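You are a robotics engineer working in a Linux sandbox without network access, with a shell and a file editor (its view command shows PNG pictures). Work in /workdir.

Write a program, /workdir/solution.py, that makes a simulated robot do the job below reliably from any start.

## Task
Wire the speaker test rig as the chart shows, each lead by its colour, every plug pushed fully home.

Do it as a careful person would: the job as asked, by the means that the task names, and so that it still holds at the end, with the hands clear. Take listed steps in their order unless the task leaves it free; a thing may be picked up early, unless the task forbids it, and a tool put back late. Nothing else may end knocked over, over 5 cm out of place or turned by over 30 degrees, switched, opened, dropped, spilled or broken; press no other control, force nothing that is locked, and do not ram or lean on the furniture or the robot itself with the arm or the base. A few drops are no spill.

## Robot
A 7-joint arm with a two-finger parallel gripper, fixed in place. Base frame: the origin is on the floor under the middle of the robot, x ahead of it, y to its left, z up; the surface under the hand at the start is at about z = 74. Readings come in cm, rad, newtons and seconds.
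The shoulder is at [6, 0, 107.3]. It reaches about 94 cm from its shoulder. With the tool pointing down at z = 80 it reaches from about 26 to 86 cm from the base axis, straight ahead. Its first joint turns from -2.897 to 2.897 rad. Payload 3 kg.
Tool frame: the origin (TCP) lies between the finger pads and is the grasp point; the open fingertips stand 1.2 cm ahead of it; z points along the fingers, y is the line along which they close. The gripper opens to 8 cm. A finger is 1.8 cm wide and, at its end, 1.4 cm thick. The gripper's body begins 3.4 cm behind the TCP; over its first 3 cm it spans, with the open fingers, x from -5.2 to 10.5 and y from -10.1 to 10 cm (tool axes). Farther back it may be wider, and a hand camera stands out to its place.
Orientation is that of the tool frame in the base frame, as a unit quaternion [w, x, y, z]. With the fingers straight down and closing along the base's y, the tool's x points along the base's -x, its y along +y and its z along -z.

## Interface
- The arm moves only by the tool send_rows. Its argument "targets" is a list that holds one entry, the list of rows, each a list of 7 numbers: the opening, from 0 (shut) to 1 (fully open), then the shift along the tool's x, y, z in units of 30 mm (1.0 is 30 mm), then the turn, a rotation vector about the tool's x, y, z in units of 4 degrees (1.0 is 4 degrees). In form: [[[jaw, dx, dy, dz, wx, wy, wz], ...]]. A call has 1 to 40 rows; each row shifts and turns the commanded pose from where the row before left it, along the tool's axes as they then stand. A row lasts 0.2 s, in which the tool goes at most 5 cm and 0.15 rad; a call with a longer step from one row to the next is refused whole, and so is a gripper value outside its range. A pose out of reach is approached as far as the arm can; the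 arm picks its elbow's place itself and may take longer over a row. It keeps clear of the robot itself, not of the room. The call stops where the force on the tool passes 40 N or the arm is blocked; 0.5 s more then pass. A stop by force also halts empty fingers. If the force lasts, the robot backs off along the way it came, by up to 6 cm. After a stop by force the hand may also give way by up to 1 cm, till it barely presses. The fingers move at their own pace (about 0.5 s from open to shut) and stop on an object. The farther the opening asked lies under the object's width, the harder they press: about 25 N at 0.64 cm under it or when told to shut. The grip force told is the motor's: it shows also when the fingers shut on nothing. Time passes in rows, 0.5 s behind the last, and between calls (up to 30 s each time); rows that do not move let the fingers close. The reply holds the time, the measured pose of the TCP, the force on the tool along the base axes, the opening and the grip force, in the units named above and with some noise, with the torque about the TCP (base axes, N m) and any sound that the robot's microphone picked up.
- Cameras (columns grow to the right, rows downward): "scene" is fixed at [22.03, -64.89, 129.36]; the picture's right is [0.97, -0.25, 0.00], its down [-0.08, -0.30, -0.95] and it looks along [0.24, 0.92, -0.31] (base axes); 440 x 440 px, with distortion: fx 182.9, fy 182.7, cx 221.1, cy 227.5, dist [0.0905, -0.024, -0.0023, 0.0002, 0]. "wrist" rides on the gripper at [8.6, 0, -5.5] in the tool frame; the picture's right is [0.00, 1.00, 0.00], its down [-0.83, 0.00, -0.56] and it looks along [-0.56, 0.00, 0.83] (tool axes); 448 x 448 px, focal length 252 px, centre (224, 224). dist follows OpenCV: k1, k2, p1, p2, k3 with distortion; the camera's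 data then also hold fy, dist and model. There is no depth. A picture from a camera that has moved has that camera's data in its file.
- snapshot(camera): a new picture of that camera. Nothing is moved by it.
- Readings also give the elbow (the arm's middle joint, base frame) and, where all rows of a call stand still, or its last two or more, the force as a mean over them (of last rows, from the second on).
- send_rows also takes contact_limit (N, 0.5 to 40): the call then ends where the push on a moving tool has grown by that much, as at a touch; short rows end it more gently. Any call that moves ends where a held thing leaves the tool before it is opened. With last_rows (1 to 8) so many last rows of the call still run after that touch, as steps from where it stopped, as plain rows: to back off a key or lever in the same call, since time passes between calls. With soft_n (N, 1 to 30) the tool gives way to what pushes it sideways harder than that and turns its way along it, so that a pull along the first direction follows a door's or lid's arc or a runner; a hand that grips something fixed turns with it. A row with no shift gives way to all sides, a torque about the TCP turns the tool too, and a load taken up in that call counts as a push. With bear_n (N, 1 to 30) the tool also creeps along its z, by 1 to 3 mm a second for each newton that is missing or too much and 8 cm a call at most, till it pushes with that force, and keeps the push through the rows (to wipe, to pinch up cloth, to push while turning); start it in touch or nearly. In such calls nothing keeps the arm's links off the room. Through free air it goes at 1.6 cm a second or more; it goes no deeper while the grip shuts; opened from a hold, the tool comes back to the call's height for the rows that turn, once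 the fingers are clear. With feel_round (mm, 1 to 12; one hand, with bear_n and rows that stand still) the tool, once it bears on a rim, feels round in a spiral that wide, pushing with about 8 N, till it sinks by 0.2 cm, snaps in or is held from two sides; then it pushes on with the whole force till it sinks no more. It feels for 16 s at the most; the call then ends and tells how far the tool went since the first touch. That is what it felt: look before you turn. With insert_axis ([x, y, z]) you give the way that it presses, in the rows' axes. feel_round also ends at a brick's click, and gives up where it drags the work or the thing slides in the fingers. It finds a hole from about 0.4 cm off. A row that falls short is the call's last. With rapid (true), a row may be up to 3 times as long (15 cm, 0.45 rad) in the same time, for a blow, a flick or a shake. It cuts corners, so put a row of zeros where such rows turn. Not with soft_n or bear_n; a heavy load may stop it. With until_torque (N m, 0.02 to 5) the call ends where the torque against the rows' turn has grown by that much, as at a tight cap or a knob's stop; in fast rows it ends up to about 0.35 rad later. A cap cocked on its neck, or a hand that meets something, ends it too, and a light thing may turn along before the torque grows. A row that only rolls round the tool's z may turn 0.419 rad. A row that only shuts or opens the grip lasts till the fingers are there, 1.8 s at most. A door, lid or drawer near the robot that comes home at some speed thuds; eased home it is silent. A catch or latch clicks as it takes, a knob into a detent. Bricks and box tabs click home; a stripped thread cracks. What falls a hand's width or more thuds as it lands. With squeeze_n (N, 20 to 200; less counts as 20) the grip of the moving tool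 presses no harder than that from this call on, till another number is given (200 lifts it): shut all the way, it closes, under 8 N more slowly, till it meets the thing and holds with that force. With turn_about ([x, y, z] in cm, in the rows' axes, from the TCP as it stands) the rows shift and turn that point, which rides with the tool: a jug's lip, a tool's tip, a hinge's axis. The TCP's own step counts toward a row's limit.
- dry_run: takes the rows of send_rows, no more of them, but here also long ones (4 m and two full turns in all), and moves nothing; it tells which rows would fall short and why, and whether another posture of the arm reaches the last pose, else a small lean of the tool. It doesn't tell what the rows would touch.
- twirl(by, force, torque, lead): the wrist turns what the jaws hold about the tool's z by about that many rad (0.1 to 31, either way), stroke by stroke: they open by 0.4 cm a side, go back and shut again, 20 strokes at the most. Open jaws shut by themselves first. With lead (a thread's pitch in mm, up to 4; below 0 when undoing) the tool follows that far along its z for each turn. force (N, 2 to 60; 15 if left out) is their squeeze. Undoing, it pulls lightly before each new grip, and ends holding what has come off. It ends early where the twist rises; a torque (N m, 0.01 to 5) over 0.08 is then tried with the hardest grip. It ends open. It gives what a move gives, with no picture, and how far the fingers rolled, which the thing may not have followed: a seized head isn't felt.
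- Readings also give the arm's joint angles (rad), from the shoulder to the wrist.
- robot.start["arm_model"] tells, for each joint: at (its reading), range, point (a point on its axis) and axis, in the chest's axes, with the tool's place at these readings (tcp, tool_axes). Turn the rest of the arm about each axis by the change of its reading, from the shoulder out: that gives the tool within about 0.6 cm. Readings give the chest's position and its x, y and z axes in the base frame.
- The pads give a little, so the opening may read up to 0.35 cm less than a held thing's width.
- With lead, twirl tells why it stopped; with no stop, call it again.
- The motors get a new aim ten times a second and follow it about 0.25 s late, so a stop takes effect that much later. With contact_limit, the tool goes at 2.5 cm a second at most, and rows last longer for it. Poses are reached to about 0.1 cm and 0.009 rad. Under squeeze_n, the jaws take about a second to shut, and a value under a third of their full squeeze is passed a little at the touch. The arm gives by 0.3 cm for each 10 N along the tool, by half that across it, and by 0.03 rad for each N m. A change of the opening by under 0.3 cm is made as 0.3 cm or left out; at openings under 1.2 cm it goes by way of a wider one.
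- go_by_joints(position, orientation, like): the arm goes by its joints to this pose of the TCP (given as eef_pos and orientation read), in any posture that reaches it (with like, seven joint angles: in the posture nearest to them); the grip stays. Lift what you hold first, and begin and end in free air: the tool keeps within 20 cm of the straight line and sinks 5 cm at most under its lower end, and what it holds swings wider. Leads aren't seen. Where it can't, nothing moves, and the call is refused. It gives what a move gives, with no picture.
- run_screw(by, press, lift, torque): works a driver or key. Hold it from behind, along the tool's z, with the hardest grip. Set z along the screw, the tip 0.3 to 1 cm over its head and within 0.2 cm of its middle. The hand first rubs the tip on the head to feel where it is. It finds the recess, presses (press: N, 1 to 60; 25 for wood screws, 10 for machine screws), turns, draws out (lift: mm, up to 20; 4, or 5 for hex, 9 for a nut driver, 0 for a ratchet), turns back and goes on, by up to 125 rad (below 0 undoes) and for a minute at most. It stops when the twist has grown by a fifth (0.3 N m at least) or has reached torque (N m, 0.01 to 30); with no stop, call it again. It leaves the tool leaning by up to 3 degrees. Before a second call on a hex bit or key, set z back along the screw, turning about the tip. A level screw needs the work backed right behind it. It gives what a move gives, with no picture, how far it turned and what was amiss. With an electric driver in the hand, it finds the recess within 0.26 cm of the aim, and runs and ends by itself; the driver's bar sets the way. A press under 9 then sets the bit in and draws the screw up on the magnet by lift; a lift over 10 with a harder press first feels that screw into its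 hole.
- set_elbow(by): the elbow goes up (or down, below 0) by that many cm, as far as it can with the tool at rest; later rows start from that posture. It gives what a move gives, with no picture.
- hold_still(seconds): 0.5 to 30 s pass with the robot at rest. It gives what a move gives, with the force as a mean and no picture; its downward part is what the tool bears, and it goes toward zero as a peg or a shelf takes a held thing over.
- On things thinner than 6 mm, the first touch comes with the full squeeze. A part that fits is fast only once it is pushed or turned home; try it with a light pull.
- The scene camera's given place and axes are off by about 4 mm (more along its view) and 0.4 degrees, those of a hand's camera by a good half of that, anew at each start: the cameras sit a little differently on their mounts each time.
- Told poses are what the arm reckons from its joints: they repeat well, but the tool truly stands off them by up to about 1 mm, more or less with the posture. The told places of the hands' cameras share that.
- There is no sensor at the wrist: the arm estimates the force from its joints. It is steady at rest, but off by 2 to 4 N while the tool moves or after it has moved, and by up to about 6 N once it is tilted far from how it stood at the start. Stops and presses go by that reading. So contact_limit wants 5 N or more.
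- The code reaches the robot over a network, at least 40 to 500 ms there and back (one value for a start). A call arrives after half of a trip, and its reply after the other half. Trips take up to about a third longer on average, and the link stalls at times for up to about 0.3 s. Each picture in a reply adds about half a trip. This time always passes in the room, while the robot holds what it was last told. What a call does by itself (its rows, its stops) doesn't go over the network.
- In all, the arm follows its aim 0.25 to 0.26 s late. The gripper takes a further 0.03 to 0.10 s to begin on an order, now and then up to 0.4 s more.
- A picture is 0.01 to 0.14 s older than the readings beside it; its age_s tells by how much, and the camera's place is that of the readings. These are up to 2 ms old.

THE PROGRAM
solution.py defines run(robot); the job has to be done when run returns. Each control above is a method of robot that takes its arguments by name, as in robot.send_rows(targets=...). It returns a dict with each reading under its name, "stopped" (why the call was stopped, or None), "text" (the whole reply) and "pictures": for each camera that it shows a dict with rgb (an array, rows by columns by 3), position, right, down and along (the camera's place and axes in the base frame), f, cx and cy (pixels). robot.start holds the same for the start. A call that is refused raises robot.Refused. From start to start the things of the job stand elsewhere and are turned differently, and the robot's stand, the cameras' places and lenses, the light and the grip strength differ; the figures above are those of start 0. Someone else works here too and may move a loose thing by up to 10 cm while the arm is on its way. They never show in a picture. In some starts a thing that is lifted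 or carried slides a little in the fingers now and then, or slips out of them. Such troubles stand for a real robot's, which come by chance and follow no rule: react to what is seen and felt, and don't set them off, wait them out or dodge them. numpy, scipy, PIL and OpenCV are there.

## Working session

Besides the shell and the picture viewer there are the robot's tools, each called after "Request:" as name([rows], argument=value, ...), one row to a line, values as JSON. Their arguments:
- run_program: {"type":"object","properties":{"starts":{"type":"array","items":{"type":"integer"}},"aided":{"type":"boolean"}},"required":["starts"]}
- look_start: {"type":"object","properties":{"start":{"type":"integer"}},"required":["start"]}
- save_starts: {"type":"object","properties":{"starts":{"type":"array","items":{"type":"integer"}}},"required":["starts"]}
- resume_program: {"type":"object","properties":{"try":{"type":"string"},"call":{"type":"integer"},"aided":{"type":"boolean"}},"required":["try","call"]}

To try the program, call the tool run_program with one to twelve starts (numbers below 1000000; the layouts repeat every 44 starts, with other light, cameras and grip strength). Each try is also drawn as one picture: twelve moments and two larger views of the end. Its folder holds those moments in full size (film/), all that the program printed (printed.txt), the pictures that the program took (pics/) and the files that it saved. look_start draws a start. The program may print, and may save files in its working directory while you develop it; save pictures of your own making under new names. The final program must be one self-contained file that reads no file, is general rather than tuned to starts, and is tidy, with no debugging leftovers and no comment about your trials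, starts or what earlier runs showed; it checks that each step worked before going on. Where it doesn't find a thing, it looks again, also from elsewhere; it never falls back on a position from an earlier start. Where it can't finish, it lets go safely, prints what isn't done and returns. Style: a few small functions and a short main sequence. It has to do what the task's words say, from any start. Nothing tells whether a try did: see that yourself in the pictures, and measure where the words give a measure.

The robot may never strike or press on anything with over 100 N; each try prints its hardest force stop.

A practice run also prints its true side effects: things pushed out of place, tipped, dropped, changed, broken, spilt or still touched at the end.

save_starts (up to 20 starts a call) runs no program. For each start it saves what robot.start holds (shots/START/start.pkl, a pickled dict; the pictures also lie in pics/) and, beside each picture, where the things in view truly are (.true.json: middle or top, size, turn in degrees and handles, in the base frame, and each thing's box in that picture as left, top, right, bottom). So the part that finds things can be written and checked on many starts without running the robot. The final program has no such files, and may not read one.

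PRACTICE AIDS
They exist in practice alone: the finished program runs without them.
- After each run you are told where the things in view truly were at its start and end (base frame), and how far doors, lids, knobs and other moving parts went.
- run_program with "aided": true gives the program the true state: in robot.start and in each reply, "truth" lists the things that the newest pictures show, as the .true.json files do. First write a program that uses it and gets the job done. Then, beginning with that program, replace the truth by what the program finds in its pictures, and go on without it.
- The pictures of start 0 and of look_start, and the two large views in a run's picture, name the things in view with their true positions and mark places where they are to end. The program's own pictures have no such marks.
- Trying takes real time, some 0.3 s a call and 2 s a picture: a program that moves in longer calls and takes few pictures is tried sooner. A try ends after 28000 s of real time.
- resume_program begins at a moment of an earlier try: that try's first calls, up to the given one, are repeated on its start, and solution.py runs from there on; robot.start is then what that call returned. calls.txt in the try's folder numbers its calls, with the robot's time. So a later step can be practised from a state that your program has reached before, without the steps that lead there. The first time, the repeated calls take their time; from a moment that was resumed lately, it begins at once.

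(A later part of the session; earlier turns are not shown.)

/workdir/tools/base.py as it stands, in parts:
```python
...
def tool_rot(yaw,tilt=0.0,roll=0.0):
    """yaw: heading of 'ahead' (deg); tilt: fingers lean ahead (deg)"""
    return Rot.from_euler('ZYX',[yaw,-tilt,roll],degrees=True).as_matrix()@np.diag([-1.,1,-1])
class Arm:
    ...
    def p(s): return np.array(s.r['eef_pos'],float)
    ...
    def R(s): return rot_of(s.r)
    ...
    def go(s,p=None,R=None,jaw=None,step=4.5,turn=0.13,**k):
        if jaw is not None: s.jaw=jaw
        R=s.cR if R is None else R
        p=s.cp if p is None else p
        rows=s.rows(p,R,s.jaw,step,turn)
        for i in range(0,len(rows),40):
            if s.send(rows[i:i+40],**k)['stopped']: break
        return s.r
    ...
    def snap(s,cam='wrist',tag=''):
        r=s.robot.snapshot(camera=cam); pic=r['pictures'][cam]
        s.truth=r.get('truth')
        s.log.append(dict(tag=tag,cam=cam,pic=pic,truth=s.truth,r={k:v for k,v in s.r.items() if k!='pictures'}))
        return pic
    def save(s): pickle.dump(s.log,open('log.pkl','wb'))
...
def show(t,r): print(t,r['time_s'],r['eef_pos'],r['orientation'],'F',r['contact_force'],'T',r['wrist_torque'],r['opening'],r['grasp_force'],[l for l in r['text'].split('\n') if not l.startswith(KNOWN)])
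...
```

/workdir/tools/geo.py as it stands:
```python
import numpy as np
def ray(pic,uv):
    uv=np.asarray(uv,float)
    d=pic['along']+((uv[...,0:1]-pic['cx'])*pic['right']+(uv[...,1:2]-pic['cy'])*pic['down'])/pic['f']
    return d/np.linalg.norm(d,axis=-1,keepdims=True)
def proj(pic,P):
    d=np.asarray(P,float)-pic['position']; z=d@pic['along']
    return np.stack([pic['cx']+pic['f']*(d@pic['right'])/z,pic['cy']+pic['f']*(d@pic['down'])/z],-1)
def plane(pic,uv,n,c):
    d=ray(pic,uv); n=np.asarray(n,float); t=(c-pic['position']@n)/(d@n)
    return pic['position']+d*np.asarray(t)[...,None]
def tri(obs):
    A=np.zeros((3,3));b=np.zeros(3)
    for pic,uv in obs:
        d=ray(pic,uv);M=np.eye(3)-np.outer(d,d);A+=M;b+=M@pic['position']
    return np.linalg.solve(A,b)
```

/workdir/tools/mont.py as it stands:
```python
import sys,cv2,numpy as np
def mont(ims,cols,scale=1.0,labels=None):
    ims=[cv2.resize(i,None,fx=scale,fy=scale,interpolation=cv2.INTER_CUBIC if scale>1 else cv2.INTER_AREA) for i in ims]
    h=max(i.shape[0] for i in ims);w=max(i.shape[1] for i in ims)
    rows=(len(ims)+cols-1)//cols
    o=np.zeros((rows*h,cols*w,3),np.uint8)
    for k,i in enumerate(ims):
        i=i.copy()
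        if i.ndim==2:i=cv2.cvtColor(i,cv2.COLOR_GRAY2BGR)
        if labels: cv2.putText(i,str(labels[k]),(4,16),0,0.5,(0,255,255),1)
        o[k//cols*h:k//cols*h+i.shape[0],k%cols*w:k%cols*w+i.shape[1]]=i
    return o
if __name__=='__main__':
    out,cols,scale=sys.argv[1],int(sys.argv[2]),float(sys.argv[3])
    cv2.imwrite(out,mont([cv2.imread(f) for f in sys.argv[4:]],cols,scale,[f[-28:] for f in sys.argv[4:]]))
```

Request:
run_program(starts=[9], aided=true)

```text
start 9: the program ran to its end; ended at 128 s after 112 calls; force stops 0; side effects: rig red lead a is still touched; picture: runs/008_start9/film.png
truly, at the start (base frame, cm): white lead middle [42.2, -24.3, 74.3]; white plug middle [52.0, -15.9, 74.7], turned -65.0 degrees; white plug middle [54.9, -22.3, 74.7], turned -65.0 degrees; red lead middle [37.0, 0.1, 74.3]; red plug middle [49.8, 0.9, 74.7], turned -102.0 degrees; red plug middle [48.4, -5.9, 74.7], turned -102.0 degrees; blue lead middle [30.5, -47.1, 74.4]; blue plug middle [41.0, -39.5, 74.7], turned -70.0 degrees; blue plug middle [43.2, -46.2, 74.7], turned -68.0 degrees; yellow lead middle [40.6, -37.3, 74.3]; yellow plug middle [51.1, -29.8, 74.7], turned -70.0 degrees; yellow plug middle [53.4, -36.4, 74.7], turned -70.0 degrees; green lead middle [41.4, -48.1, 74.3]; green plug middle [52.1, -42.5, 74.7], turned -79.0 degrees; green plug middle [53.5, -49.3, 74.7], turned -79.0 degrees
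truly, at the end (base frame, cm): white lead middle [42.2, -24.3, 74.3]; white plug middle [52.0, -15.9, 74.7], turned -65.0 degrees; white plug middle [54.9, -22.3, 74.7], turned -65.0 degrees; red lead middle [40.5, -5.3, 75.5]; red plug middle [53.2, -3.9, 78.6], turned -90.0 degrees; red plug middle [52.1, -9.3, 74.7], turned -92.0 degrees; blue lead middle [30.5, -47.1, 74.4]; blue plug middle [41.0, -39.5, 74.7], turned -70.0 degrees; blue plug middle [43.2, -46.2, 74.7], turned -68.0 degrees; yellow lead middle [40.6, -37.3, 74.3]; yellow plug middle [51.1, -29.8, 74.7], turned -70.0 degrees; yellow plug middle [53.4, -36.4, 74.7], turned -70.0 degrees; green lead middle [41.4, -48.1, 74.3]; green plug middle [52.1, -42.5, 74.7], turned -79.0 degrees; green plug middle [53.5, -49.3, 74.7], turned -79.0 degrees
as was asked; the commanded pose now lies on the row's line, as far along as the tool got"]
[([54.8, -3.6, 78.5], -90.0, 89), ([48.6, -6.2, 74.7], -90.0, 90)]
pre 93.8 [54.07, -3.88, 79.34] [0.13, -0.003, 0.992, 0.002] F [1.0, 1.5, -1.7] T [-0.18, 0.09, -0.16] 1.33 32.4 []
feel (0, 0) 98.1 [56.14, -3.97, 79.42] [0.131, 0.001, 0.991, 0.001] F [0.0, 0.7, -1.0] T [-0.19, -0.3, -0.01] 1.33 32.1 ['mean force: [-6.2, -0.59, -0.09]', 'the tool went since the first touch: [0.89, -0.02, -0.02]', 'stopped in row 3: it sank and bears again, or is held from two sides; the commanded pose is now the measured one']
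[([57.2, -4.0, 78.5], -90.0, 89), ([51.9, -9.2, 74.7], -104.0, 90)]
[([53.5, -3.9, 78.5], -90.0, 89), ([51.9, -9.2, 74.7], -104.0, 90)]
pre 101.7 [53.97, -3.61, 79.3] [0.129, 0.001, 0.992, 0.001] F [0.7, 0.6, -1.6] T [-0.19, 0.04, -0.09] 1.33 31.5 []
feel (0.3, 0) 106.5 [55.92, -3.93, 79.46] [0.126, 0.006, 0.992, -0.002] F [-3.8, 0.0, -1.5] T [-0.37, -0.29, -0.05] 1.33 31.9 ['mean force: [-7.52, 0.12, -0.38]', 'the tool went since the first touch: [1.75, -0.35, 0.13]', 'stopped in row 3: it sank and bears again, or is held from two sides; the commanded pose is now the measured one']
[([57.0, -4.0, 78.6], -91.0, 89), ([52.0, -9.3, 74.7], -96.0, 90)]
[([53.4, -3.9, 78.5], -91.0, 88), ([52.0, -9.3, 74.7], -96.0, 90)]
pre 110.0 [54.05, -3.91, 79.64] [0.13, 0.0, 0.992, 0.0] F [0.8, 0.3, -1.6] T [-0.21, -0.07, -0.23] 1.33 32.3 []
feel (0, 0.3) 114.7 [55.93, -3.98, 79.44] [0.129, 0.0, 0.992, 0.0] F [-3.7, -0.5, -1.7] T [-0.17, -0.35, -0.08] 1.33 32.2 ['mean force: [-6.93, -0.56, -1.66]', 'the tool went since the first touch: [0.8, -0.02, -0.06]', 'stopped in row 3: it sank and bears again, or is held from two sides; the commanded pose is now the measured one']
[([57.0, -4.0, 78.6], -90.0, 89), ([52.1, -9.3, 74.7], -93.0, 90)]
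[([53.4, -4.0, 78.5], -90.0, 87), ([52.1, -9.3, 74.7], -93.0, 90)]
pre 118.3 [54.04, -3.86, 79.06] [0.126, 0.0, 0.992, 0.0] F [-0.8, 1.0, -0.6] T [-0.19, -0.27, -0.01] 1.33 32.3 []
feel (0, -0.3) 124.8 [55.79, -3.98, 79.5] [0.128, 0.002, 0.992, 0.001] F [-1.8, -0.4, -1.0] T [-0.12, -0.15, 0.03] 1.33 31.7 ['mean force: [-7.97, 0.63, -0.98]', 'the tool went since the first touch: [1.63, -0.08, 0.48]', 'stopped in row 3: it sank and bears again, or is held from two sides; the commanded pose is now the measured one']
[([56.8, -4.0, 78.6], -90.0, 88), ([52.1, -9.3, 74.7], -92.0, 90)]
[([53.2, -3.9, 78.6], -90.0, 87), ([52.1, -9.3, 74.7], -92.0, 90)]
```

```bash
cd /workdir; cut -c1-420 runs/008_start9/printed.txt
```

```text
down 4.4 [48.78, 1.16, 75.55] [0.131, 0.103, 0.986, -0.012] F [0.4, -0.7, 0.6] T [-0.04, -0.04, 0.13] 3.2 0.0 []
shut 5.6 [48.78, 1.15, 75.57] [0.131, 0.103, 0.986, -0.012] F [0.3, -0.3, 0.4] T [-0.06, -0.04, 0.13] 1.33 31.5 ['mean force: [0.33, -0.48, 0.42]']
pre 8.6 [53.67, -3.89, 79.41] [0.133, 0.001, 0.991, 0.0] F [0.3, 1.8, -1.4] T [-0.14, 0.04, -0.18] 1.33 32.0 []
[([54.8, -3.9, 78.5], -90.0, 91), ([48.5, -6.0, 74.7], -96.0, 90)]
in 53.90 10.7 [53.91, -3.88, 79.37] [0.132, 0.001, 0.991, 0.0] F [-0.8, 0.2, -2.3] T [-0.04, -0.14, -0.07] 1.33 31.9 ['mean force: [-0.66, 0.02, -2.26]']
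in 54.10 12.6 [54.04, -3.89, 79.38] [0.133, 0.001, 0.991, 0.0] F [-1.0, 0.4, -0.6] T [-0.09, -0.07, -0.12] 1.33 31.7 ['mean force: [-1.08, 0.36, -0.6]']
in 54.30 14.5 [54.25, -3.86, 79.37] [0.132, 0.001, 0.991, 0.0] F [-0.3, 1.8, -0.3] T [-0.31, -0.1, -0.14] 1.33 32.3 ['mean force: [-0.23, 1.78, -0.39]']
in 54.50 16.5 [54.46, -3.95, 79.33] [0.132, 0.002, 0.991, 0.0] F [-1.6, 0.9, -1.4] T [-0.33, -0.16, -0.16] 1.33 32.4 ['mean force: [-1.68, 0.91, -1.55]']
in 54.70 18.4 [54.68, -3.94, 79.34] [0.131, 0.002, 0.991, -0.001] F [-2.0, -0.8, -3.8] T [-0.34, -0.25, -0.23] 1.33 31.8 ['mean force: [-2.04, -0.77, -3.7]']
in 54.90 20.4 [54.88, -3.94, 79.35] [0.13, 0.002, 0.991, -0.001] F [-0.7, -1.1, -4.7] T [-0.28, 0.03, -0.22] 1.33 31.5 ['mean force: [-0.57, -1.11, -4.67]']
in 55.10 22.3 [55.08, -3.94, 79.36] [0.13, 0.002, 0.991, -0.001] F [-2.4, -0.8, -3.7] T [-0.18, 0.0, -0.23] 1.33 32.2 ['mean force: [-2.53, -0.76, -3.76]']
in 55.30 24.2 [55.17, -3.95, 79.37] [0.13, 0.003, 0.991, -0.001] F [-3.1, -1.0, -3.9] T [-0.17, 0.0, -0.18] 1.33 31.9 ['mean force: [-3.06, -0.94, -3.92]']
in 55.50 26.2 [55.28, -3.95, 79.36] [0.13, 0.002, 0.992, -0.001] F [-5.6, -0.7, -3.3] T [-0.21, -0.04, -0.15] 1.33 32.2 ['mean force: [-5.67, -0.74, -3.31]']
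in 55.70 28.1 [55.53, -3.94, 79.36] [0.13, 0.004, 0.992, -0.001] F [-4.1, -3.4, -2.5] T [0.03, -0.08, -0.13] 1.33 31.8 ['mean force: [-4.18, -3.46, -2.38]']
in 55.90 30.1 [55.73, -3.93, 79.36] [0.13, 0.004, 0.992, -0.001] F [-5.0, -3.8, -2.7] T [0.05, -0.17, -0.15] 1.33 32.4 ['mean force: [-5.12, -3.84, -2.65]']
in 56.10 32.0 [55.9, -3.94, 79.37] [0.13, 0.003, 0.992, -0.001] F [-6.1, -2.1, -3.3] T [-0.14, -0.11, -0.13] 1.33 31.9 ['mean force: [-6.13, -2.27, -3.43]']
in 56.30 34.0 [55.99, -3.94, 79.36] [0.129, 0.003, 0.992, -0.001] F [-9.2, -2.0, -2.3] T [-0.15, -0.05, -0.11] 1.33 31.2 ['mean force: [-9.33, -2.0, -2.26]']
in 56.50 35.9 [56.05, -3.95, 79.37] [0.129, 0.003, 0.992, -0.001] F [-13.0, -0.8, -1.7] T [-0.21, -0.22, -0.08] 1.33 32.4 ['mean force: [-13.02, -0.89, -1.68]']
in 56.70 37.9 [56.15, -3.94, 79.36] [0.13, 0.002, 0.992, -0.001] F [-15.9, -0.7, 1.9] T [-0.16, -0.21, -0.07] 1.33 31.7 ['mean force: [-16.15, -0.58, 1.65]']
in 56.90 39.8 [56.5, -3.93, 79.37] [0.129, 0.003, 0.992, -0.001] F [-10.6, -2.8, -3.2] T [-0.19, -0.25, -0.15] 1.33 31.8 ['mean force: [-10.46, -2.95, -3.12]']
in 57.10 41.8 [56.73, -3.97, 79.35] [0.129, 0.003, 0.992, -0.001] F [-9.6, -1.9, -3.5] T [-0.25, -0.1, -0.18] 1.33 32.0 ['mean force: [-9.51, -2.0, -3.49]']
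in 57.30 43.7 [56.96, -3.97, 79.35] [0.129, 0.002, 0.992, -0.001] F [-9.4, -1.6, -2.2] T [-0.25, -0.07, -0.17] 1.33 32.5 ['mean force: [-9.35, -1.49, -2.08]']
in 57.50 45.7 [57.09, -3.96, 79.36] [0.129, 0.002, 0.992, -0.001] F [-9.5, -1.9, -2.6] T [-0.24, -0.15, -0.19] 1.33 32.1 ['mean force: [-9.61, -1.9, -2.7]']
in 57.70 47.6 [57.13, -3.97, 79.36] [0.129, 0.002, 0.992, -0.001] F [-14.0, -1.8, -2.2] T [-0.28, -0.22, -0.14] 1.33 31.7 ['mean force: [-13.9, -1.77, -2.22]']
in 57.90 49.6 [57.13, -3.97, 79.37] [0.128, 0.002, 0.992, -0.001] F [-20.0, -2.4, -0.3] T [-0.28, -0.24, -0.13] 1.33 32.0 ['mean force: [-20.09, -2.43, -0.44]']
in 58.10 51.5 [57.14, -3.97, 79.37] [0.127, 0.002, 0.992, -0.001] F [-24.0, -2.0, 0.7] T [-0.27, -0.28, -0.11] 1.33 31.5 ['mean force: [-23.98, -1.88, 0.65]']
in 58.30 53.5 [57.14, -3.97, 79.37] [0.126, 0.002, 0.992, -0.001] F [-30.2, -2.7, 2.2] T [-0.27, -0.3, -0.11] 1.33 31.9 ['mean force: [-30.19, -2.52, 2.27]']
[([58.2, -4.0, 78.5], -90.0, 90), ([48.6, -6.1, 74.7], -91.0, 90)]
out 58.00 55.5 [57.14, -3.98, 79.36] [0.127, 0.002, 0.992, -0.001] F [-24.0, -2.0, 0.5] T [-0.26, -0.27, -0.11] 1.33 32.1 ['mean force: [-23.91, -1.83, 0.49]']
out 57.70 57.5 [57.14, -3.98, 79.36] [0.129, 0.001, 0.992, -0.001] F [-13.8, -1.7, -2.2] T [-0.26, -0.19, -0.12] 1.33 31.8 ['mean force: [-13.83, -1.72, -2.26]']
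out 57.40 59.5 [57.13, -3.97, 79.35] [0.13, 0.002, 0.992, -0.001] F [-6.3, -2.8, -4.3] T [-0.28, -0.17, -0.15] 1.33 31.6 ['mean force: [-6.2, -2.84, -4.47]']
out 57.10 61.4 [57.13, -3.98, 79.34] [0.131, 0.001, 0.991, -0.001] F [2.0, -1.2, -6.8] T [-0.26, -0.13, -0.13] 1.33 32.4 ['mean force: [2.02, -1.14, -6.76]']
out 56.80 63.3 [57.05, -3.97, 79.34] [0.132, 0.002, 0.991, -0.001] F [7.8, -2.4, -8.1] T [-0.15, -0.07, -0.1] 1.33 32.3 ['mean force: [7.86, -2.3, -8.24]']
out 56.50 65.3 [56.69, -3.98, 79.34] [0.132, 0.002, 0.991, -0.001] F [10.0, -1.6, -6.7] T [-0.1, 0.14, -0.1] 1.33 32.1 ['mean force: [10.04, -1.72, -6.83]']
out 56.20 67.2 [56.41, -3.96, 79.35] [0.132, 0.003, 0.991, -0.001] F [11.4, -2.0, -6.7] T [-0.19, 0.3, -0.15] 1.33 32.5 ['mean force: [11.5, -2.03, -6.83]']
out 55.90 69.2 [55.92, -3.95, 79.35] [0.13, 0.003, 0.991, -0.001] F [4.9, -2.6, -5.6] T [-0.1, 0.28, -0.21] 1.33 32.3 ['mean force: [5.18, -2.68, -5.56]']
[([54.6, -3.9, 78.6], -90.0, 89), ([48.6, -6.1, 74.7], -91.0, 90)]
pre 72.2 [53.51, -3.78, 79.44] [0.132, 0.001, 0.991, 0.0] F [3.1, -0.1, -1.0] T [0.04, 0.13, -0.02] 1.33 31.4 []
off (0.1, 0) 74.7 [55.09, -3.92, 79.42] [0.133, 0.003, 0.991, -0.001] F [-1.9, -3.4, -1.5] T [-0.07, -0.23, -0.21] 1.33 31.8 ["stopped in row 10: the force on the tool changed by as much as was asked; the commanded pose now lies on the row's line, as far along as the tool got"]
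pre 76.7 [53.71, -3.57, 79.41] [0.128, -0.002, 0.992, -0.001] F [0.7, -0.2, -0.1] T [-0.07, -0.1, 0.01] 1.33 31.4 []
off (0.2, 0) 78.4 [54.15, -3.61, 79.37] [0.128, -0.002, 0.992, -0.001] F [-1.0, -0.7, -1.0] T [-0.08, -0.15, -0.1] 1.33 31.8 ["stopped in row 5: the force on the tool changed by as much as was asked; the commanded pose now lies on the row's line, as far along as the tool got"]
pre 79.9 [53.71, -3.88, 79.48] [0.131, -0.001, 0.991, 0.002] F [1.4, 0.1, -1.4] T [0.05, 0.1, 0.0] 1.33 31.9 []
off (0, 0.1) 81.8 [54.6, -3.92, 79.43] [0.131, -0.001, 0.991, 0.002] F [0.2, -1.3, -0.4] T [-0.15, -0.02, -0.1] 1.33 31.6 ["stopped in row 7: the force on the tool changed by as much as was asked; the commanded pose now lies on the row's line, as far along as the tool got"]
pre 83.6 [53.82, -3.85, 79.34] [0.132, -0.002, 0.991, 0.002] F [1.2, 0.3, 0.2] T [0.0, 0.17, -0.04] 1.33 31.9 []
off (0, -0.1) 85.2 [54.35, -3.95, 79.36] [0.132, -0.001, 0.991, 0.002] F [0.3, 0.4, 1.2] T [-0.01, -0.02, -0.16] 1.33 31.6 ["stopped in row 5: the force on the tool changed by as much as was asked; the commanded pose now lies on the row's line, as far along as the tool got"]
pre 87.0 [53.67, -3.79, 79.53] [0.128, -0.002, 0.992, 0.0] F [1.9, 0.5, -1.2] T [-0.04, 0.02, -0.13] 1.33 32.2 []
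off (0, 0.2) 88.8 [54.43, -3.92, 79.51] [0.126, 0.001, 0.992, -0.002] F [-0.7, 0.6, -0.9] T [-0.08, -0.09, -0.13] 1.33 32.2 ["stopped in row 6: the force on the tool changed by as much as was asked; the commanded pose now lies on the row's line, as far along as the tool got"]
pre 90.6 [53.68, -3.49, 79.4] [0.133, 0.001, 0.991, -0.003] F [1.5, 0.4, -0.6] T [-0.07, 0.1, -0.09] 1.33 32.2 []
off (0.3, 0) 92.2 [54.12, -3.47, 79.37] [0.132, 0.001, 0.991, -0.003] F [-2.1, -0.3, 0.5] T [0.01, -0.11, -0.13] 1.33 31.7 ["stopped in row 5: the force on the tool changed by as much as was asked; the commanded pose now lies on the row's line, as far along as the tool got"]
[([54.8, -3.6, 78.5], -90.0, 89), ([48.6, -6.2, 74.7], -90.0, 90)]
pre 93.8 [54.07, -3.88, 79.34] [0.13, -0.003, 0.992, 0.002] F [1.0, 1.5, -1.7] T [-0.18, 0.09, -0.16] 1.33 32.4 []
feel (0, 0) 98.1 [56.14, -3.97, 79.42] [0.131, 0.001, 0.991, 0.001] F [0.0, 0.7, -1.0] T [-0.19, -0.3, -0.01] 1.33 32.1 ['mean force: [-6.2, -0.59, -0.09]', 'the tool went since the first touch: [0.89, -0.02, -0.02]', 'stopped in row 3: it sank and bears again, or is held from two sides; the commanded pose is now the measured one']
[([57.2, -4.0, 78.5], -90.0, 89), ([51.9, -9.2, 74.7], -104.0, 90)]
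[([53.5, -3.9, 78.5], -90.0, 89), ([51.9, -9.2, 74.7], -104.0, 90)]
pre 101.7 [53.97, -3.61, 79.3] [0.129, 0.001, 0.992, 0.001] F [0.7, 0.6, -1.6] T [-0.19, 0.04, -0.09] 1.33 31.5 []
feel (0.3, 0) 106.5 [55.92, -3.93, 79.46] [0.126, 0.006, 0.992, -0.002] F [-3.8, 0.0, -1.5] T [-0.37, -0.29, -0.05] 1.33 31.9 ['mean force: [-7.52, 0.12, -0.38]', 'the tool went since the first touch: [1.75, -0.35, 0.13]', 'stopped in row 3: it sank and bears again, or is held from two sides; the commanded pose is now the measured one']
[([57.0, -4.0, 78.6], -91.0, 89), ([52.0, -9.3, 74.7], -96.0, 90)]
[([53.4, -3.9, 78.5], -91.0, 88), ([52.0, -9.3, 74.7], -96.0, 90)]
pre 110.0 [54.05, -3.91, 79.64] [0.13, 0.0, 0.992, 0.0] F [0.8, 0.3, -1.6] T [-0.21, -0.07, -0.23] 1.33 32.3 []
feel (0, 0.3) 114.7 [55.93, -3.98, 79.44] [0.129, 0.0, 0.992, 0.0] F [-3.7, -0.5, -1.7] T [-0.17, -0.35, -0.08] 1.33 32.2 ['mean force: [-6.93, -0.56, -1.66]', 'the tool went since the first touch: [0.8, -0.02, -0.06]', 'stopped in row 3: it sank and bears again, or is held from two sides; the commanded pose is now the measured one']
[([57.0, -4.0, 78.6], -90.0, 89), ([52.1, -9.3, 74.7], -93.0, 90)]
[([53.4, -4.0, 78.5], -90.0, 87), ([52.1, -9.3, 74.7], -93.0, 90)]
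pre 118.3 [54.04, -3.86, 79.06] [0.126, 0.0, 0.992, 0.0] F [-0.8, 1.0, -0.6] T [-0.19, -0.27, -0.01] 1.33 32.3 []
feel (0, -0.3) 124.8 [55.79, -3.98, 79.5] [0.128, 0.002, 0.992, 0.001] F [-1.8, -0.4, -1.0] T [-0.12, -0.15, 0.03] 1.33 31.7 ['mean force: [-7.97, 0.63, -0.98]', 'the tool went since the first touch: [1.63, -0.08, 0.48]', 'stopped in row 3: it sank and bears again, or is held from two sides; the commanded pose is now the measured one']
[([56.8, -4.0, 78.6], -90.0, 88), ([52.1, -9.3, 74.7], -92.0, 90)]
[([53.2, -3.9, 78.6], -90.0, 87), ([52.1, -9.3, 74.7], -92.0, 90)]
```

```bash
cd /workdir; cat > tools/rig0.py <<'E'
import numpy as np, cv2
from geo import *
SOCK=np.array([0,5,14,18.5,25.5,30,39,44,52,61.0])
def dark_spots(pic):
    g=np.log(cv2.cvtColor(pic['rgb'],cv2.COLOR_RGB2GRAY).astype(np.float32)+8)
    out=[]
    ang=np.linspace(0,2*np.pi,16,endpoint=False)
    for s in (1.0,1.6,2.5,4.0):
        a=cv2.GaussianBlur(g,(0,0),s); d=cv2.GaussianBlur(g,(0,0),2*s)-a
        pk=(d==cv2.dilate(d,np.ones((5,5))))&(d>0.025)
        v,u=np.nonzero(pk); m=(u>8)&(v>8)&(u<440)&(v<420); u,v=u[m],v[m]
        r=2.8*s
        sm=cv2.GaussianBlur(g,(0,0),0.7)
        ring=cv2.remap(sm,(u[:,None]+r*np.cos(ang)).astype(np.float32),(v[:,None]+r*np.sin(ang)).astype(np.float32),cv2.INTER_LINEAR,borderMode=cv2.BORDER_REPLICATE)
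        c=sm[v,u]; lo=ring.min(1)-c; hi=np.median(ring,1)-c
        ok=(lo>0.1)&(lo>0.6*hi)
        out+=[(x,y,w,s) for x,y,w in zip(u[ok],v[ok],d[v,u][ok])]
    out.sort(key=lambda t:-t[2]); keep=[]
    for o in out:
        if all(np.hypot(o[0]-k[0],o[1]-k[1])>4 for k in keep): keep.append(o)
    return np.array(keep).reshape(-1,4)
def match(pts,cam):
    best=(0,None,None)
    for i in range(len(pts)):
        for j in range(len(pts)):
            d=pts[j]-pts[i]; L=np.hypot(*d)
            if L<8 or L>45: continue
            e=d/L; n=np.array([-e[1],e[0]])
            if (pts[i]-cam)@n<5: continue
            rel=pts-pts[i]; near=np.abs(rel@n)<0.5
            if near.sum()<4: continue
            s=rel[near]@e
            for a,b in zip(*np.nonzero(np.abs(SOCK[None]-SOCK[:,None]-L)<0.04*L+0.2)):
                k=(SOCK[b]-SOCK[a])/L
                err=np.abs(s[:,None]*k+SOCK[a]-SOCK).min(0)
                sc=np.maximum(0,1-(err/0.5)**2).sum()
                if sc>best[0]: best=(sc,pts[i]+d/2-e*(SOCK[a]+SOCK[b])/2,np.degrees(np.arctan2(n[1],n[0])))
    return best
if __name__=='__main__':
    import pickle,json
    from mont import mont
    ims=[]
    for s in range(48):
        pic=pickle.load(open(f'shots/{s}/start.pkl','rb'))['pictures']['wrist']
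        sp=dark_spots(pic); P=plane(pic,sp[:,:2]+0.5,[0,0,1],78.5)[:,:2]
        b=match(P,pic['position'][:2]); print(s,len(sp),np.round(b[0],1),None if b[1] is None else (b[1].round(1),round(b[2],1)))
E
python3 tools/rig0.py
```

```text
0 35 5.0 (array([41.1, 49.2]), np.float64(45.0))
1 33 3.8 (array([81.5, 42.7]), np.float64(-31.2))
2 38 8.7 (array([34. , 56.5]), np.float64(45.1))
3 42 7.9 (array([41. , 56.9]), np.float64(44.6))
4 44 7.9 (array([41. , 56.3]), np.float64(45.3))
5 17 3.0 (array([96.8, 30.7]), np.float64(-44.7))
6 34 7.6 (array([38. , 60.2]), np.float64(45.3))
7 24 4.0 (array([41. , 49.5]), np.float64(45.2))
8 27 7.9 (array([48.2, 49. ]), np.float64(45.6))
9 31 8.9 (array([59.1,  1.1]), np.float64(-0.5))
10 27 4.0 (array([34.2, 56.7]), np.float64(44.7))
11 16 3.2 (array([91.7, 10. ]), np.float64(-44.5))
12 25 4.0 (array([37.9, 60.4]), np.float64(44.6))
13 28 8.9 (array([64.2, 10.9]), np.float64(0.1))
14 23 6.0 (array([59.1,  0.8]), np.float64(0.1))
15 21 3.0 (array([34.3, 63.8]), np.float64(45.1))
16 33 6.9 (array([41. , 49.4]), np.float64(44.9))
17 20 0 None
18 34 7.6 (array([44.7, 60.6]), np.float64(44.4))
19 24 6.8 (array([44.5, 45.6]), np.float64(45.8))
20 28 6.9 (array([34.2, 56.8]), np.float64(44.5))
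21 25 7.0 (array([64.4, 11.1]), np.float64(0.0))
22 24 4.0 (array([34.7, 57.4]), np.float64(44.2))
23 34 5.9 (array([59.4,  1.2]), np.float64(-0.6))
24 29 7.0 (array([58.7, 16.3]), np.float64(0.6))
25 35 7.9 (array([63.9, 11. ]), np.float64(0.1))
26 32 8.0 (array([59.2, 16.1]), np.float64(-0.4))
27 34 5.8 (array([41. , 56.4]), np.float64(45.2))
28 45 8.7 (array([41.6, 63.9]), np.float64(45.0))
29 13 3.4 (array([68.9, 29.7]), np.float64(45.2))
30 28 6.9 (array([41.3, 63.7]), np.float64(44.5))
31 20 4.9 (array([48.7, 57. ]), np.float64(44.8))
32 28 4.0 (array([33.9, 56.8]), np.float64(44.7))
33 23 6.0 (array([64.3, 10.8]), np.float64(0.0))
34 27 3.0 (array([38.2, 21.6]), np.float64(70.3))
35 45 9.0 (array([41.1, 56.7]), np.float64(44.7))
36 26 5.8 (array([41.1, 49.4]), np.float64(45.0))
37 28 8.8 (array([44.3, 60.3]), np.float64(45.0))
38 14 2.0 (array([67.2, 22.8]), np.float64(28.2))
39 20 3.0 (array([112. ,  35.4]), np.float64(-46.2))
40 39 8.0 (array([63.9, 10.9]), np.float64(0.0))
41 35 8.7 (array([41.5, 63.3]), np.float64(45.0))
42 36 8.9 (array([64. , 10.7]), np.float64(0.1))
43 42 8.8 (array([44.8, 53. ]), np.float64(45.2))
44 26 8.7 (array([41.3, 49.7]), np.float64(44.5))
45 29 6.9 (array([41.2, 49.9]), np.float64(44.9))
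46 59 8.6 (array([34. , 56.5]), np.float64(45.1))
47 35 7.6 (array([40.8, 56.9]), np.float64(44.7))
```

```bash
cd /workdir; cat > tools/survey.py <<'E'
from scipy.optimize import least_squares
BENCH=74.0; SOCK_Z=78.5
SOCK=np.array([0,5,14,18.5,25.5,30,39,44,52,61.0])
SOCK_R=np.array([0.33]*8+[0.19]*2)
def yaw_rot(deg): return Rot.from_euler('z',deg,degrees=True).as_matrix()
class View:
    def __init__(s,pic,fix=np.zeros(6)):
        s.pic=pic; s.rgb=pic['rgb']; s.f=pic['f']; s.c=np.array([pic['cx'],pic['cy']])-0.5
        A=np.array([pic['right'],pic['down'],pic['along']],float).T
        s.pos=np.array(pic['position'],float)+A@fix[:3]; s.A=A@Rot.from_rotvec(fix[3:]).as_matrix()
    def project(s,P):
        q=(np.asarray(P,float)-s.pos)@s.A
        return s.c+s.f*q[...,:2]/np.maximum(q[...,2:],0.1)
    def on_plane(s,uv,n,c):
        uv=np.asarray(uv,float); d=np.concatenate([(uv-s.c)/s.f,np.ones_like(uv[...,:1])],-1)@s.A.T
        return s.pos+d*((c-s.pos@n)/(d@n))[...,None]
    def sample(s,P,img=None):
        uv=s.project(P).astype(np.float32)
        return cv2.remap(s.rgb if img is None else img,uv[...,0],uv[...,1],cv2.INTER_LINEAR,borderMode=cv2.BORDER_REPLICATE)
class Rig:
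    def __init__(s,x,y,yaw): s.o=np.array([x,y,0.]); s.yaw=yaw; s.R=yaw_rot(yaw)
    def w(s,P): return np.asarray(P,float)@s.R.T+s.o
    def l(s,P): return (np.asarray(P,float)-s.o)@s.R
    def sock(s,i): return s.w([0,-SOCK[i],SOCK_Z])
def dark_spots(rgb):
    g=np.log(cv2.cvtColor(rgb,cv2.COLOR_RGB2GRAY).astype(np.float32)+8)
    out=[]; ang=np.linspace(0,2*np.pi,16,endpoint=False); sm=cv2.GaussianBlur(g,(0,0),0.7)
    for s in (1.0,1.6,2.5):
        d=cv2.GaussianBlur(g,(0,0),2*s)-cv2.GaussianBlur(g,(0,0),s)
        v,u=np.nonzero((d==cv2.dilate(d,np.ones((5,5))))&(d>0.025))
        if not len(u): continue
        ring=cv2.remap(sm,(u[:,None]+2.8*s*np.cos(ang)).astype(np.float32),(v[:,None]+2.8*s*np.sin(ang)).astype(np.float32),cv2.INTER_LINEAR,borderMode=cv2.BORDER_REPLICATE)
        lo=ring.min(1)-sm[v,u]; hi=np.median(ring,1)-sm[v,u]; ok=(lo>0.1)&(lo>0.6*hi)
        out+=list(zip(u[ok],v[ok],d[v,u][ok]))
    out.sort(key=lambda t:-t[2]); keep=[]
    for o in out:
        if all(np.hypot(o[0]-k[0],o[1]-k[1])>4 for k in keep): keep.append(o[:2])
    return np.array(keep,float).reshape(-1,2)
def match_row(view):
    pts=view.on_plane(dark_spots(view.rgb),np.array([0,0,1.]),SOCK_Z)[:,:2]; cam=view.pos[:2]
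    best=(0,None)
    for i in range(len(pts)):
        for j in range(len(pts)):
            d=pts[j]-pts[i]; L=np.hypot(*d)
            if L<8 or L>62: continue
            e=d/L; n=np.array([-e[1],e[0]]); rel=pts-pts[i]; near=np.abs(rel@n)<0.5
            if (pts[i]-cam)@n<5 or near.sum()<4: continue
            s=rel[near]@e
            for a,b in zip(*np.nonzero(np.abs(SOCK[None]-SOCK[:,None]-L)<0.04*L+0.2)):
                err=np.abs(s[:,None]*(SOCK[b]-SOCK[a])/L+SOCK[a]-SOCK).min(0)
                sc=np.maximum(0,1-(err/0.5)**2).sum()
                if sc>best[0]: best=(sc,Rig(*(pts[i]+d/2-e*(SOCK[a]+SOCK[b])/2),np.degrees(np.arctan2(n[1],n[0]))))
    return best
def find_hole(view,rig,i,reach=1.0):
    px=0.04; r=SOCK_R[i]; n=int((reach+2.2*r)/px); t=np.arange(-n,n+1)*px
    Y,Z=np.meshgrid(t,t); P=rig.w(np.stack([0*Y,Y-SOCK[i],Z+SOCK_Z],-1))
    g=np.log(view.sample(P,cv2.cvtColor(view.rgb,cv2.COLOR_RGB2GRAY).astype(np.float32))+8)
    m=int(2.2*r/px); k=np.hypot(*np.meshgrid(*[np.arange(-m,m+1)*px]*2))
    T=np.clip((k-r)/0.12+0.5,0,1).astype(np.float32)
    sc=cv2.matchTemplate(g,T,cv2.TM_CCOEFF_NORMED)
    _,best,_,(x,y)=cv2.minMaxLoc(sc)
    if not(0<x<sc.shape[1]-1 and 0<y<sc.shape[0]-1): return None
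    sub=lambda a,b,c:0.5*(a-c)/min(a-2*b+c,-1e-9)
    q=rig.w([0,t[x+m]+px*sub(*sc[y,x-1:x+2])-SOCK[i],t[y+m]+px*sub(*sc[y-1:y+2,x])+SOCK_Z])
    uv=view.project(q); patch=g[y:y+2*m+1,x:x+2*m+1]
    if best<0.7 or patch[k>1.5*r].mean()-patch[k<0.5*r].mean()<0.15 or not(8<uv[0]<440 and 8<uv[1]<420): return None
    return q,uv,best
def adjust(pics,rig,fix=np.zeros(6)):
    for reach in (1.4,0.5,0.3):
        obs=[]
        for k,pic in enumerate(pics):
            v=View(pic,fix)
            for i in range(10):
                if np.linalg.norm(rig.sock(i)-v.pos)<38:
                    h=find_hole(v,rig,i,reach)
                    if h: obs.append((k,i,h[1]))
        def res(x):
            V=[View(p,x[3:]) for p in pics]; g=Rig(*x[:3])
            return np.concatenate([V[k].project(g.sock(i))-uv for k,i,uv in obs]+[x[3:6]/0.5,x[6:]/0.006])
        sol=least_squares(res,[*rig.o[:2],rig.yaw,*fix],loss='soft_l1',f_scale=1.0,x_scale=[1,1,1,1,1,1,.03,.03,.03])
        rig=Rig(*sol.x[:3]); fix=sol.x[3:]
    return rig,fix,obs,sol.fun[:-6].reshape(-1,2)
def find_rig(a):
    sc,rig=match_row(View(a.robot.start['pictures']['wrist']))
    az=np.degrees(np.arctan2(a.p[1],a.p[0]))
    for h in sorted((-30,0,25,50,-60,75),key=lambda h:abs(h-az-10)):
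        if sc>5.5: break
        a.go(yaw_rot(h)@[46,0,104],tool_rot(h,8)); sc,rig=match_row(View(a.snap(tag='search')))
    print('rig',round(sc,1),rig.o.round(1),round(rig.yaw,1))
    return rig
CAL=[(-9,-9,86,25,0),(-8,-13,88,-25,25),(-8,-26,86,25,20),(-9,-32,88,-10,-5),(-8,-46,86,-30,10),(-8,-52,88,10,25)]
def survey(a):
    rig=find_rig(a); pics=[]
    for X,Y,Z,h,t in CAL:
        r=a.go(rig.w([X,Y,Z]),tool_rot(rig.yaw+h,t)); pics.append(a.snap(tag='cal'))
        if r['stopped']: show('cal',r)
    rig,fix,obs,res=adjust(pics,rig)
    print('cal',rig.o.round(2),round(rig.yaw,2),fix[:3].round(2),np.degrees(fix[3:]).round(2),len(obs),np.sqrt((res**2).mean()).round(2))
    return rig,fix
E
cat tools/base.py tools/survey.py > solution.py; cat >> solution.py <<'E'
def run(robot):
    a=Arm(robot); rig,fix=survey(a)
    a.go(rig.w([-5,-31,106]),tool_rot(rig.yaw,40)); a.snap(tag='chart')
    for Y in (-50,-30,-9):
        r=a.go(rig.w([-12,Y,92]),tool_rot(rig.yaw,-15)); a.snap(tag='over')
        if r['stopped']: show('over',r)
    cp,cR=a.cp,a.cR
    for t in (5,10,15,20,25):
        rows=a.rows(rig.w([-0.8,-61,79.3]),tool_rot(rig.yaw,t),1,step=400,turn=6); a.cp,a.cR=cp,cR
        d=robot.dry_run(targets=[rows]); print(t,{k:v for k,v in d.items() if k not in('pictures','truth')})
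    a.log.append(dict(tag='rig',rig=[*rig.o[:2],rig.yaw],fix=fix)); a.save()
E
```

```text
(no output)
```

Request:
run_program(starts=[31,17], aided=true)

```text
start 31: the program ran to its end; ended at 24 s after 27 calls; force stops 0; side effects: none; picture: runs/009_start31/film.png
truly, at the start (base frame, cm): white lead middle [41.2, 26.6, 74.3]; white plug middle [49.4, 36.2, 74.7], turned -55.0 degrees; white plug middle [53.6, 30.7, 74.7], turned -59.0 degrees; red lead middle [31.6, 31.7, 74.3]; red plug middle [38.9, 42.5, 74.7], turned -43.0 degrees; red plug middle [42.7, 37.4, 74.7], turned -49.0 degrees; blue lead middle [64.4, 4.9, 74.3]; blue plug middle [66.0, 17.7, 74.7], turned -23.0 degrees; blue plug middle [72.4, 15.0, 74.7], turned -23.0 degrees; yellow lead middle [56.9, 17.9, 74.3]; yellow plug middle [61.3, 30.1, 74.7], turned -36.0 degrees; yellow plug middle [67.0, 26.0, 74.7], turned -36.0 degrees; green lead middle [73.3, 9.5, 74.3]; green plug middle [80.2, 20.0, 74.7], turned -77.0 degrees; green plug middle [81.7, 13.2, 74.7], turned -77.0 degrees
truly, at the end (base frame, cm): white lead middle [41.2, 26.6, 74.3]; white plug middle [49.4, 36.2, 74.7], turned -55.0 degrees; white plug middle [53.6, 30.7, 74.7], turned -59.0 degrees; red lead middle [31.6, 31.7, 74.3]; red plug middle [38.9, 42.5, 74.7], turned -43.0 degrees; red plug middle [42.7, 37.4, 74.7], turned -49.0 degrees; blue lead middle [64.4, 4.9, 74.3]; yellow lead middle [56.9, 17.9, 74.3]; yellow plug middle [61.3, 30.1, 74.7], turned -36.0 degrees
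rig 8.9 [48.4 56.9  0. ] 44.8
cal [48.24 56.58  0.  ] 44.98 [0.06 0.01 0.48] [ 0.1  -0.16 -0.13] 28 0.33
5 {'stopped': None, 'text': 'would fall short: row 1 (row 1: the arm is stretched; short by 6.2 cm and 0.035 rad; no clear posture reaches the last pose from here)', 'would fall short': 'row 1 (row 1: the arm is stretched; short by 6.2 cm and 0.035 rad; no clear posture reaches the last pose from here)'}
10 {'stopped': None, 'text': 'would fall short: row 1 (row 1: the arm is stretched; short by 4.4 cm and 0.035 rad; no clear posture reaches the last pose from here)', 'would fall short': 'row 1 (row 1: the arm is stretched; short by 4.4 cm and 0.035 rad; no clear posture reaches the last pose from here)'}
15 {'stopped': None, 'text': 'would fall short: row 1 (row 1: the arm is stretched; short by 2.5 cm and 0.017 rad; no clear posture reaches the last pose from here)', 'would fall short': 'row 1 (row 1: the arm is stretched; short by 2.5 cm and 0.017 rad; no clear posture reaches the last pose from here)'}
20 {'stopped': None, 'text': 'would fall short: row 1 (row 1: the arm is stretched; short by 1.0 cm and 0.017 rad; no clear posture reaches the last pose from here)', 'would fall short': 'row 1 (row 1: the arm is stretched; short by 1.0 cm and 0.017 rad; no clear posture reaches the last pose from here)'}
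25 {'stopped': None, 'text': 'every row is in reach', 'every row is in reach': ''}

start 17: the program ran to its end; ended at 26 s after 31 calls; force stops 0; side effects: none; picture: runs/009_start17/film.png
truly, at the start (base frame, cm): white lead middle [36.8, 20.6, 74.3]; white plug middle [41.0, 32.8, 74.7], turned -35.0 degrees; white plug middle [46.7, 28.8, 74.7], turned -35.0 degrees; red lead middle [26.7, 30.5, 74.3]; red plug middle [31.1, 42.6, 74.7], turned -36.0 degrees; red plug middle [36.8, 38.5, 74.7], turned -36.0 degrees; blue lead middle [59.6, 5.7, 74.3]; blue plug middle [65.1, 17.3, 74.7], turned -41.0 degrees; blue plug middle [70.4, 12.7, 74.7], turned -41.0 degrees; yellow lead middle [42.6, 9.8, 74.3]; yellow plug middle [48.9, 21.1, 74.7], turned -45.0 degrees; yellow plug middle [53.8, 16.1, 74.7], turned -45.0 degrees; green lead middle [70.9, -3.6, 74.3]; green plug middle [72.7, 8.4, 74.7], turned -25.0 degrees; green plug middle [79.0, 5.4, 74.7], turned -25.0 degrees
truly, at the end (base frame, cm): white lead middle [36.8, 20.6, 74.3]; white plug middle [41.0, 32.8, 74.7], turned -35.0 degrees; white plug middle [46.7, 28.8, 74.7], turned -35.0 degrees; red lead middle [26.7, 30.5, 74.3]; red plug middle [31.1, 42.6, 74.7], turned -36.0 degrees; red plug middle [36.8, 38.5, 74.7], turned -36.0 degrees; yellow lead middle [42.6, 9.8, 74.3]; yellow plug middle [48.9, 21.1, 74.7], turned -45.0 degrees; yellow plug middle [53.8, 16.1, 74.7], turned -45.0 degrees
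rig 8.6 [41.2 49.2  0. ] 45.8
cal [40.94 49.47  0.  ] 45.01 [ 0.22 -0.13 -0.16] [ 0.11 -0.01  0.32] 28 0.32
5 {'stopped': None, 'text': 'every row is in reach', 'every row is in reach': ''}
10 {'stopped': None, 'text': 'every row is in reach', 'every row is in reach': ''}
15 {'stopped': None, 'text': 'every row is in reach', 'every row is in reach': ''}
20 {'stopped': None, 'text': 'every row is in reach', 'every row is in reach': ''}
25 {'stopped': None, 'text': 'every row is in reach', 'every row is in reach': ''}
```

```bash
cd /workdir; cat > tools/lib.py <<'E'
import sys; sys.path.insert(0,'/workdir/tools')
exec(open('/workdir/tools/base.py').read()); exec(open('/workdir/tools/survey.py').read())
from mont import mont
E
python3 - <<'E'
exec(open('tools/lib.py').read())
ims=[]
for d in ['009_start31','009_start17']:
    L=pickle.load(open(f'runs/{d}/log.pkl','rb')); rig=Rig(*L[-1]['rig']); fix=L[-1]['fix']
    pics=[l['pic'] for l in L if l['tag']=='cal']
    for k,p in enumerate(pics):
        v=View(p,fix); o=[]
        for i in range(10):
            if np.linalg.norm(rig.sock(i)-v.pos)<38:
                h=find_hole(v,rig,i,0.6)
                if h: o.append((i,*(rig.l(h[0])-[0,-SOCK[i],SOCK_Z])[1:].round(2).tolist(),round(h[2],2)))
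        print(k,o)
    if d=='009_start31': ims+=[l['pic']['rgb'][::-1,::-1,::-1] for l in L if 'pic' in l]
cv2.imwrite('v/a.png',mont(ims,4,1.0))
E
```

```text
0 [(0, 0.05, -0.01, 0.96), (1, 0.04, -0.02, 0.97), (2, 0.01, -0.04, 0.98), (3, -0.01, -0.04, 0.98)]
1 [(1, 0.06, 0.0, 0.98), (2, 0.02, 0.0, 0.97), (3, 0.01, 0.0, 0.96), (4, -0.01, 0.01, 0.95), (5, 0.0, 0.0, 0.95), (6, 0.01, 0.0, 0.94)]
2 [(0, -0.09, 0.05, 0.94), (1, -0.06, 0.04, 0.95), (2, -0.03, 0.03, 0.96), (3, -0.02, 0.03, 0.96), (4, -0.03, 0.02, 0.98), (5, -0.04, 0.01, 0.98)]
3 [(3, 0.05, -0.0, 0.97), (4, 0.04, 0.01, 0.97), (5, 0.04, 0.02, 0.97), (6, 0.03, 0.02, 0.96), (8, 0.05, 0.03, 0.93)]
4 [(6, -0.04, 0.0, 0.98), (7, -0.05, -0.01, 0.98), (8, -0.07, -0.03, 0.95)]
5 [(5, -0.01, -0.01, 0.96), (6, -0.01, -0.02, 0.96), (7, -0.01, -0.02, 0.97), (8, -0.01, -0.02, 0.95)]
0 [(0, 0.06, -0.03, 0.97), (1, 0.05, -0.02, 0.98), (2, 0.03, -0.03, 0.98), (3, 0.02, -0.02, 0.98)]
1 [(1, 0.05, -0.01, 0.99), (2, 0.03, 0.01, 0.98), (3, 0.03, 0.02, 0.97), (4, 0.05, 0.02, 0.96), (5, 0.06, 0.03, 0.96), (6, 0.09, 0.04, 0.94)]
2 [(0, -0.06, 0.03, 0.94), (1, -0.06, 0.03, 0.95), (2, -0.05, 0.03, 0.97), (3, -0.05, 0.02, 0.97), (4, -0.05, 0.03, 0.98), (5, -0.05, 0.02, 0.99)]
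3 [(3, 0.03, -0.05, 0.98), (4, 0.0, -0.05, 0.82), (5, -0.01, -0.02, 0.98), (6, -0.03, -0.01, 0.97), (8, -0.06, 0.01, 0.94)]
4 [(6, -0.01, -0.01, 0.98), (7, -0.02, 0.0, 0.98), (8, -0.03, 0.02, 0.95)]
5 [(5, 0.03, -0.01, 0.97), (6, 0.02, -0.0, 0.97), (7, 0.0, -0.0, 0.97), (8, -0.02, -0.0, 0.96)]
```

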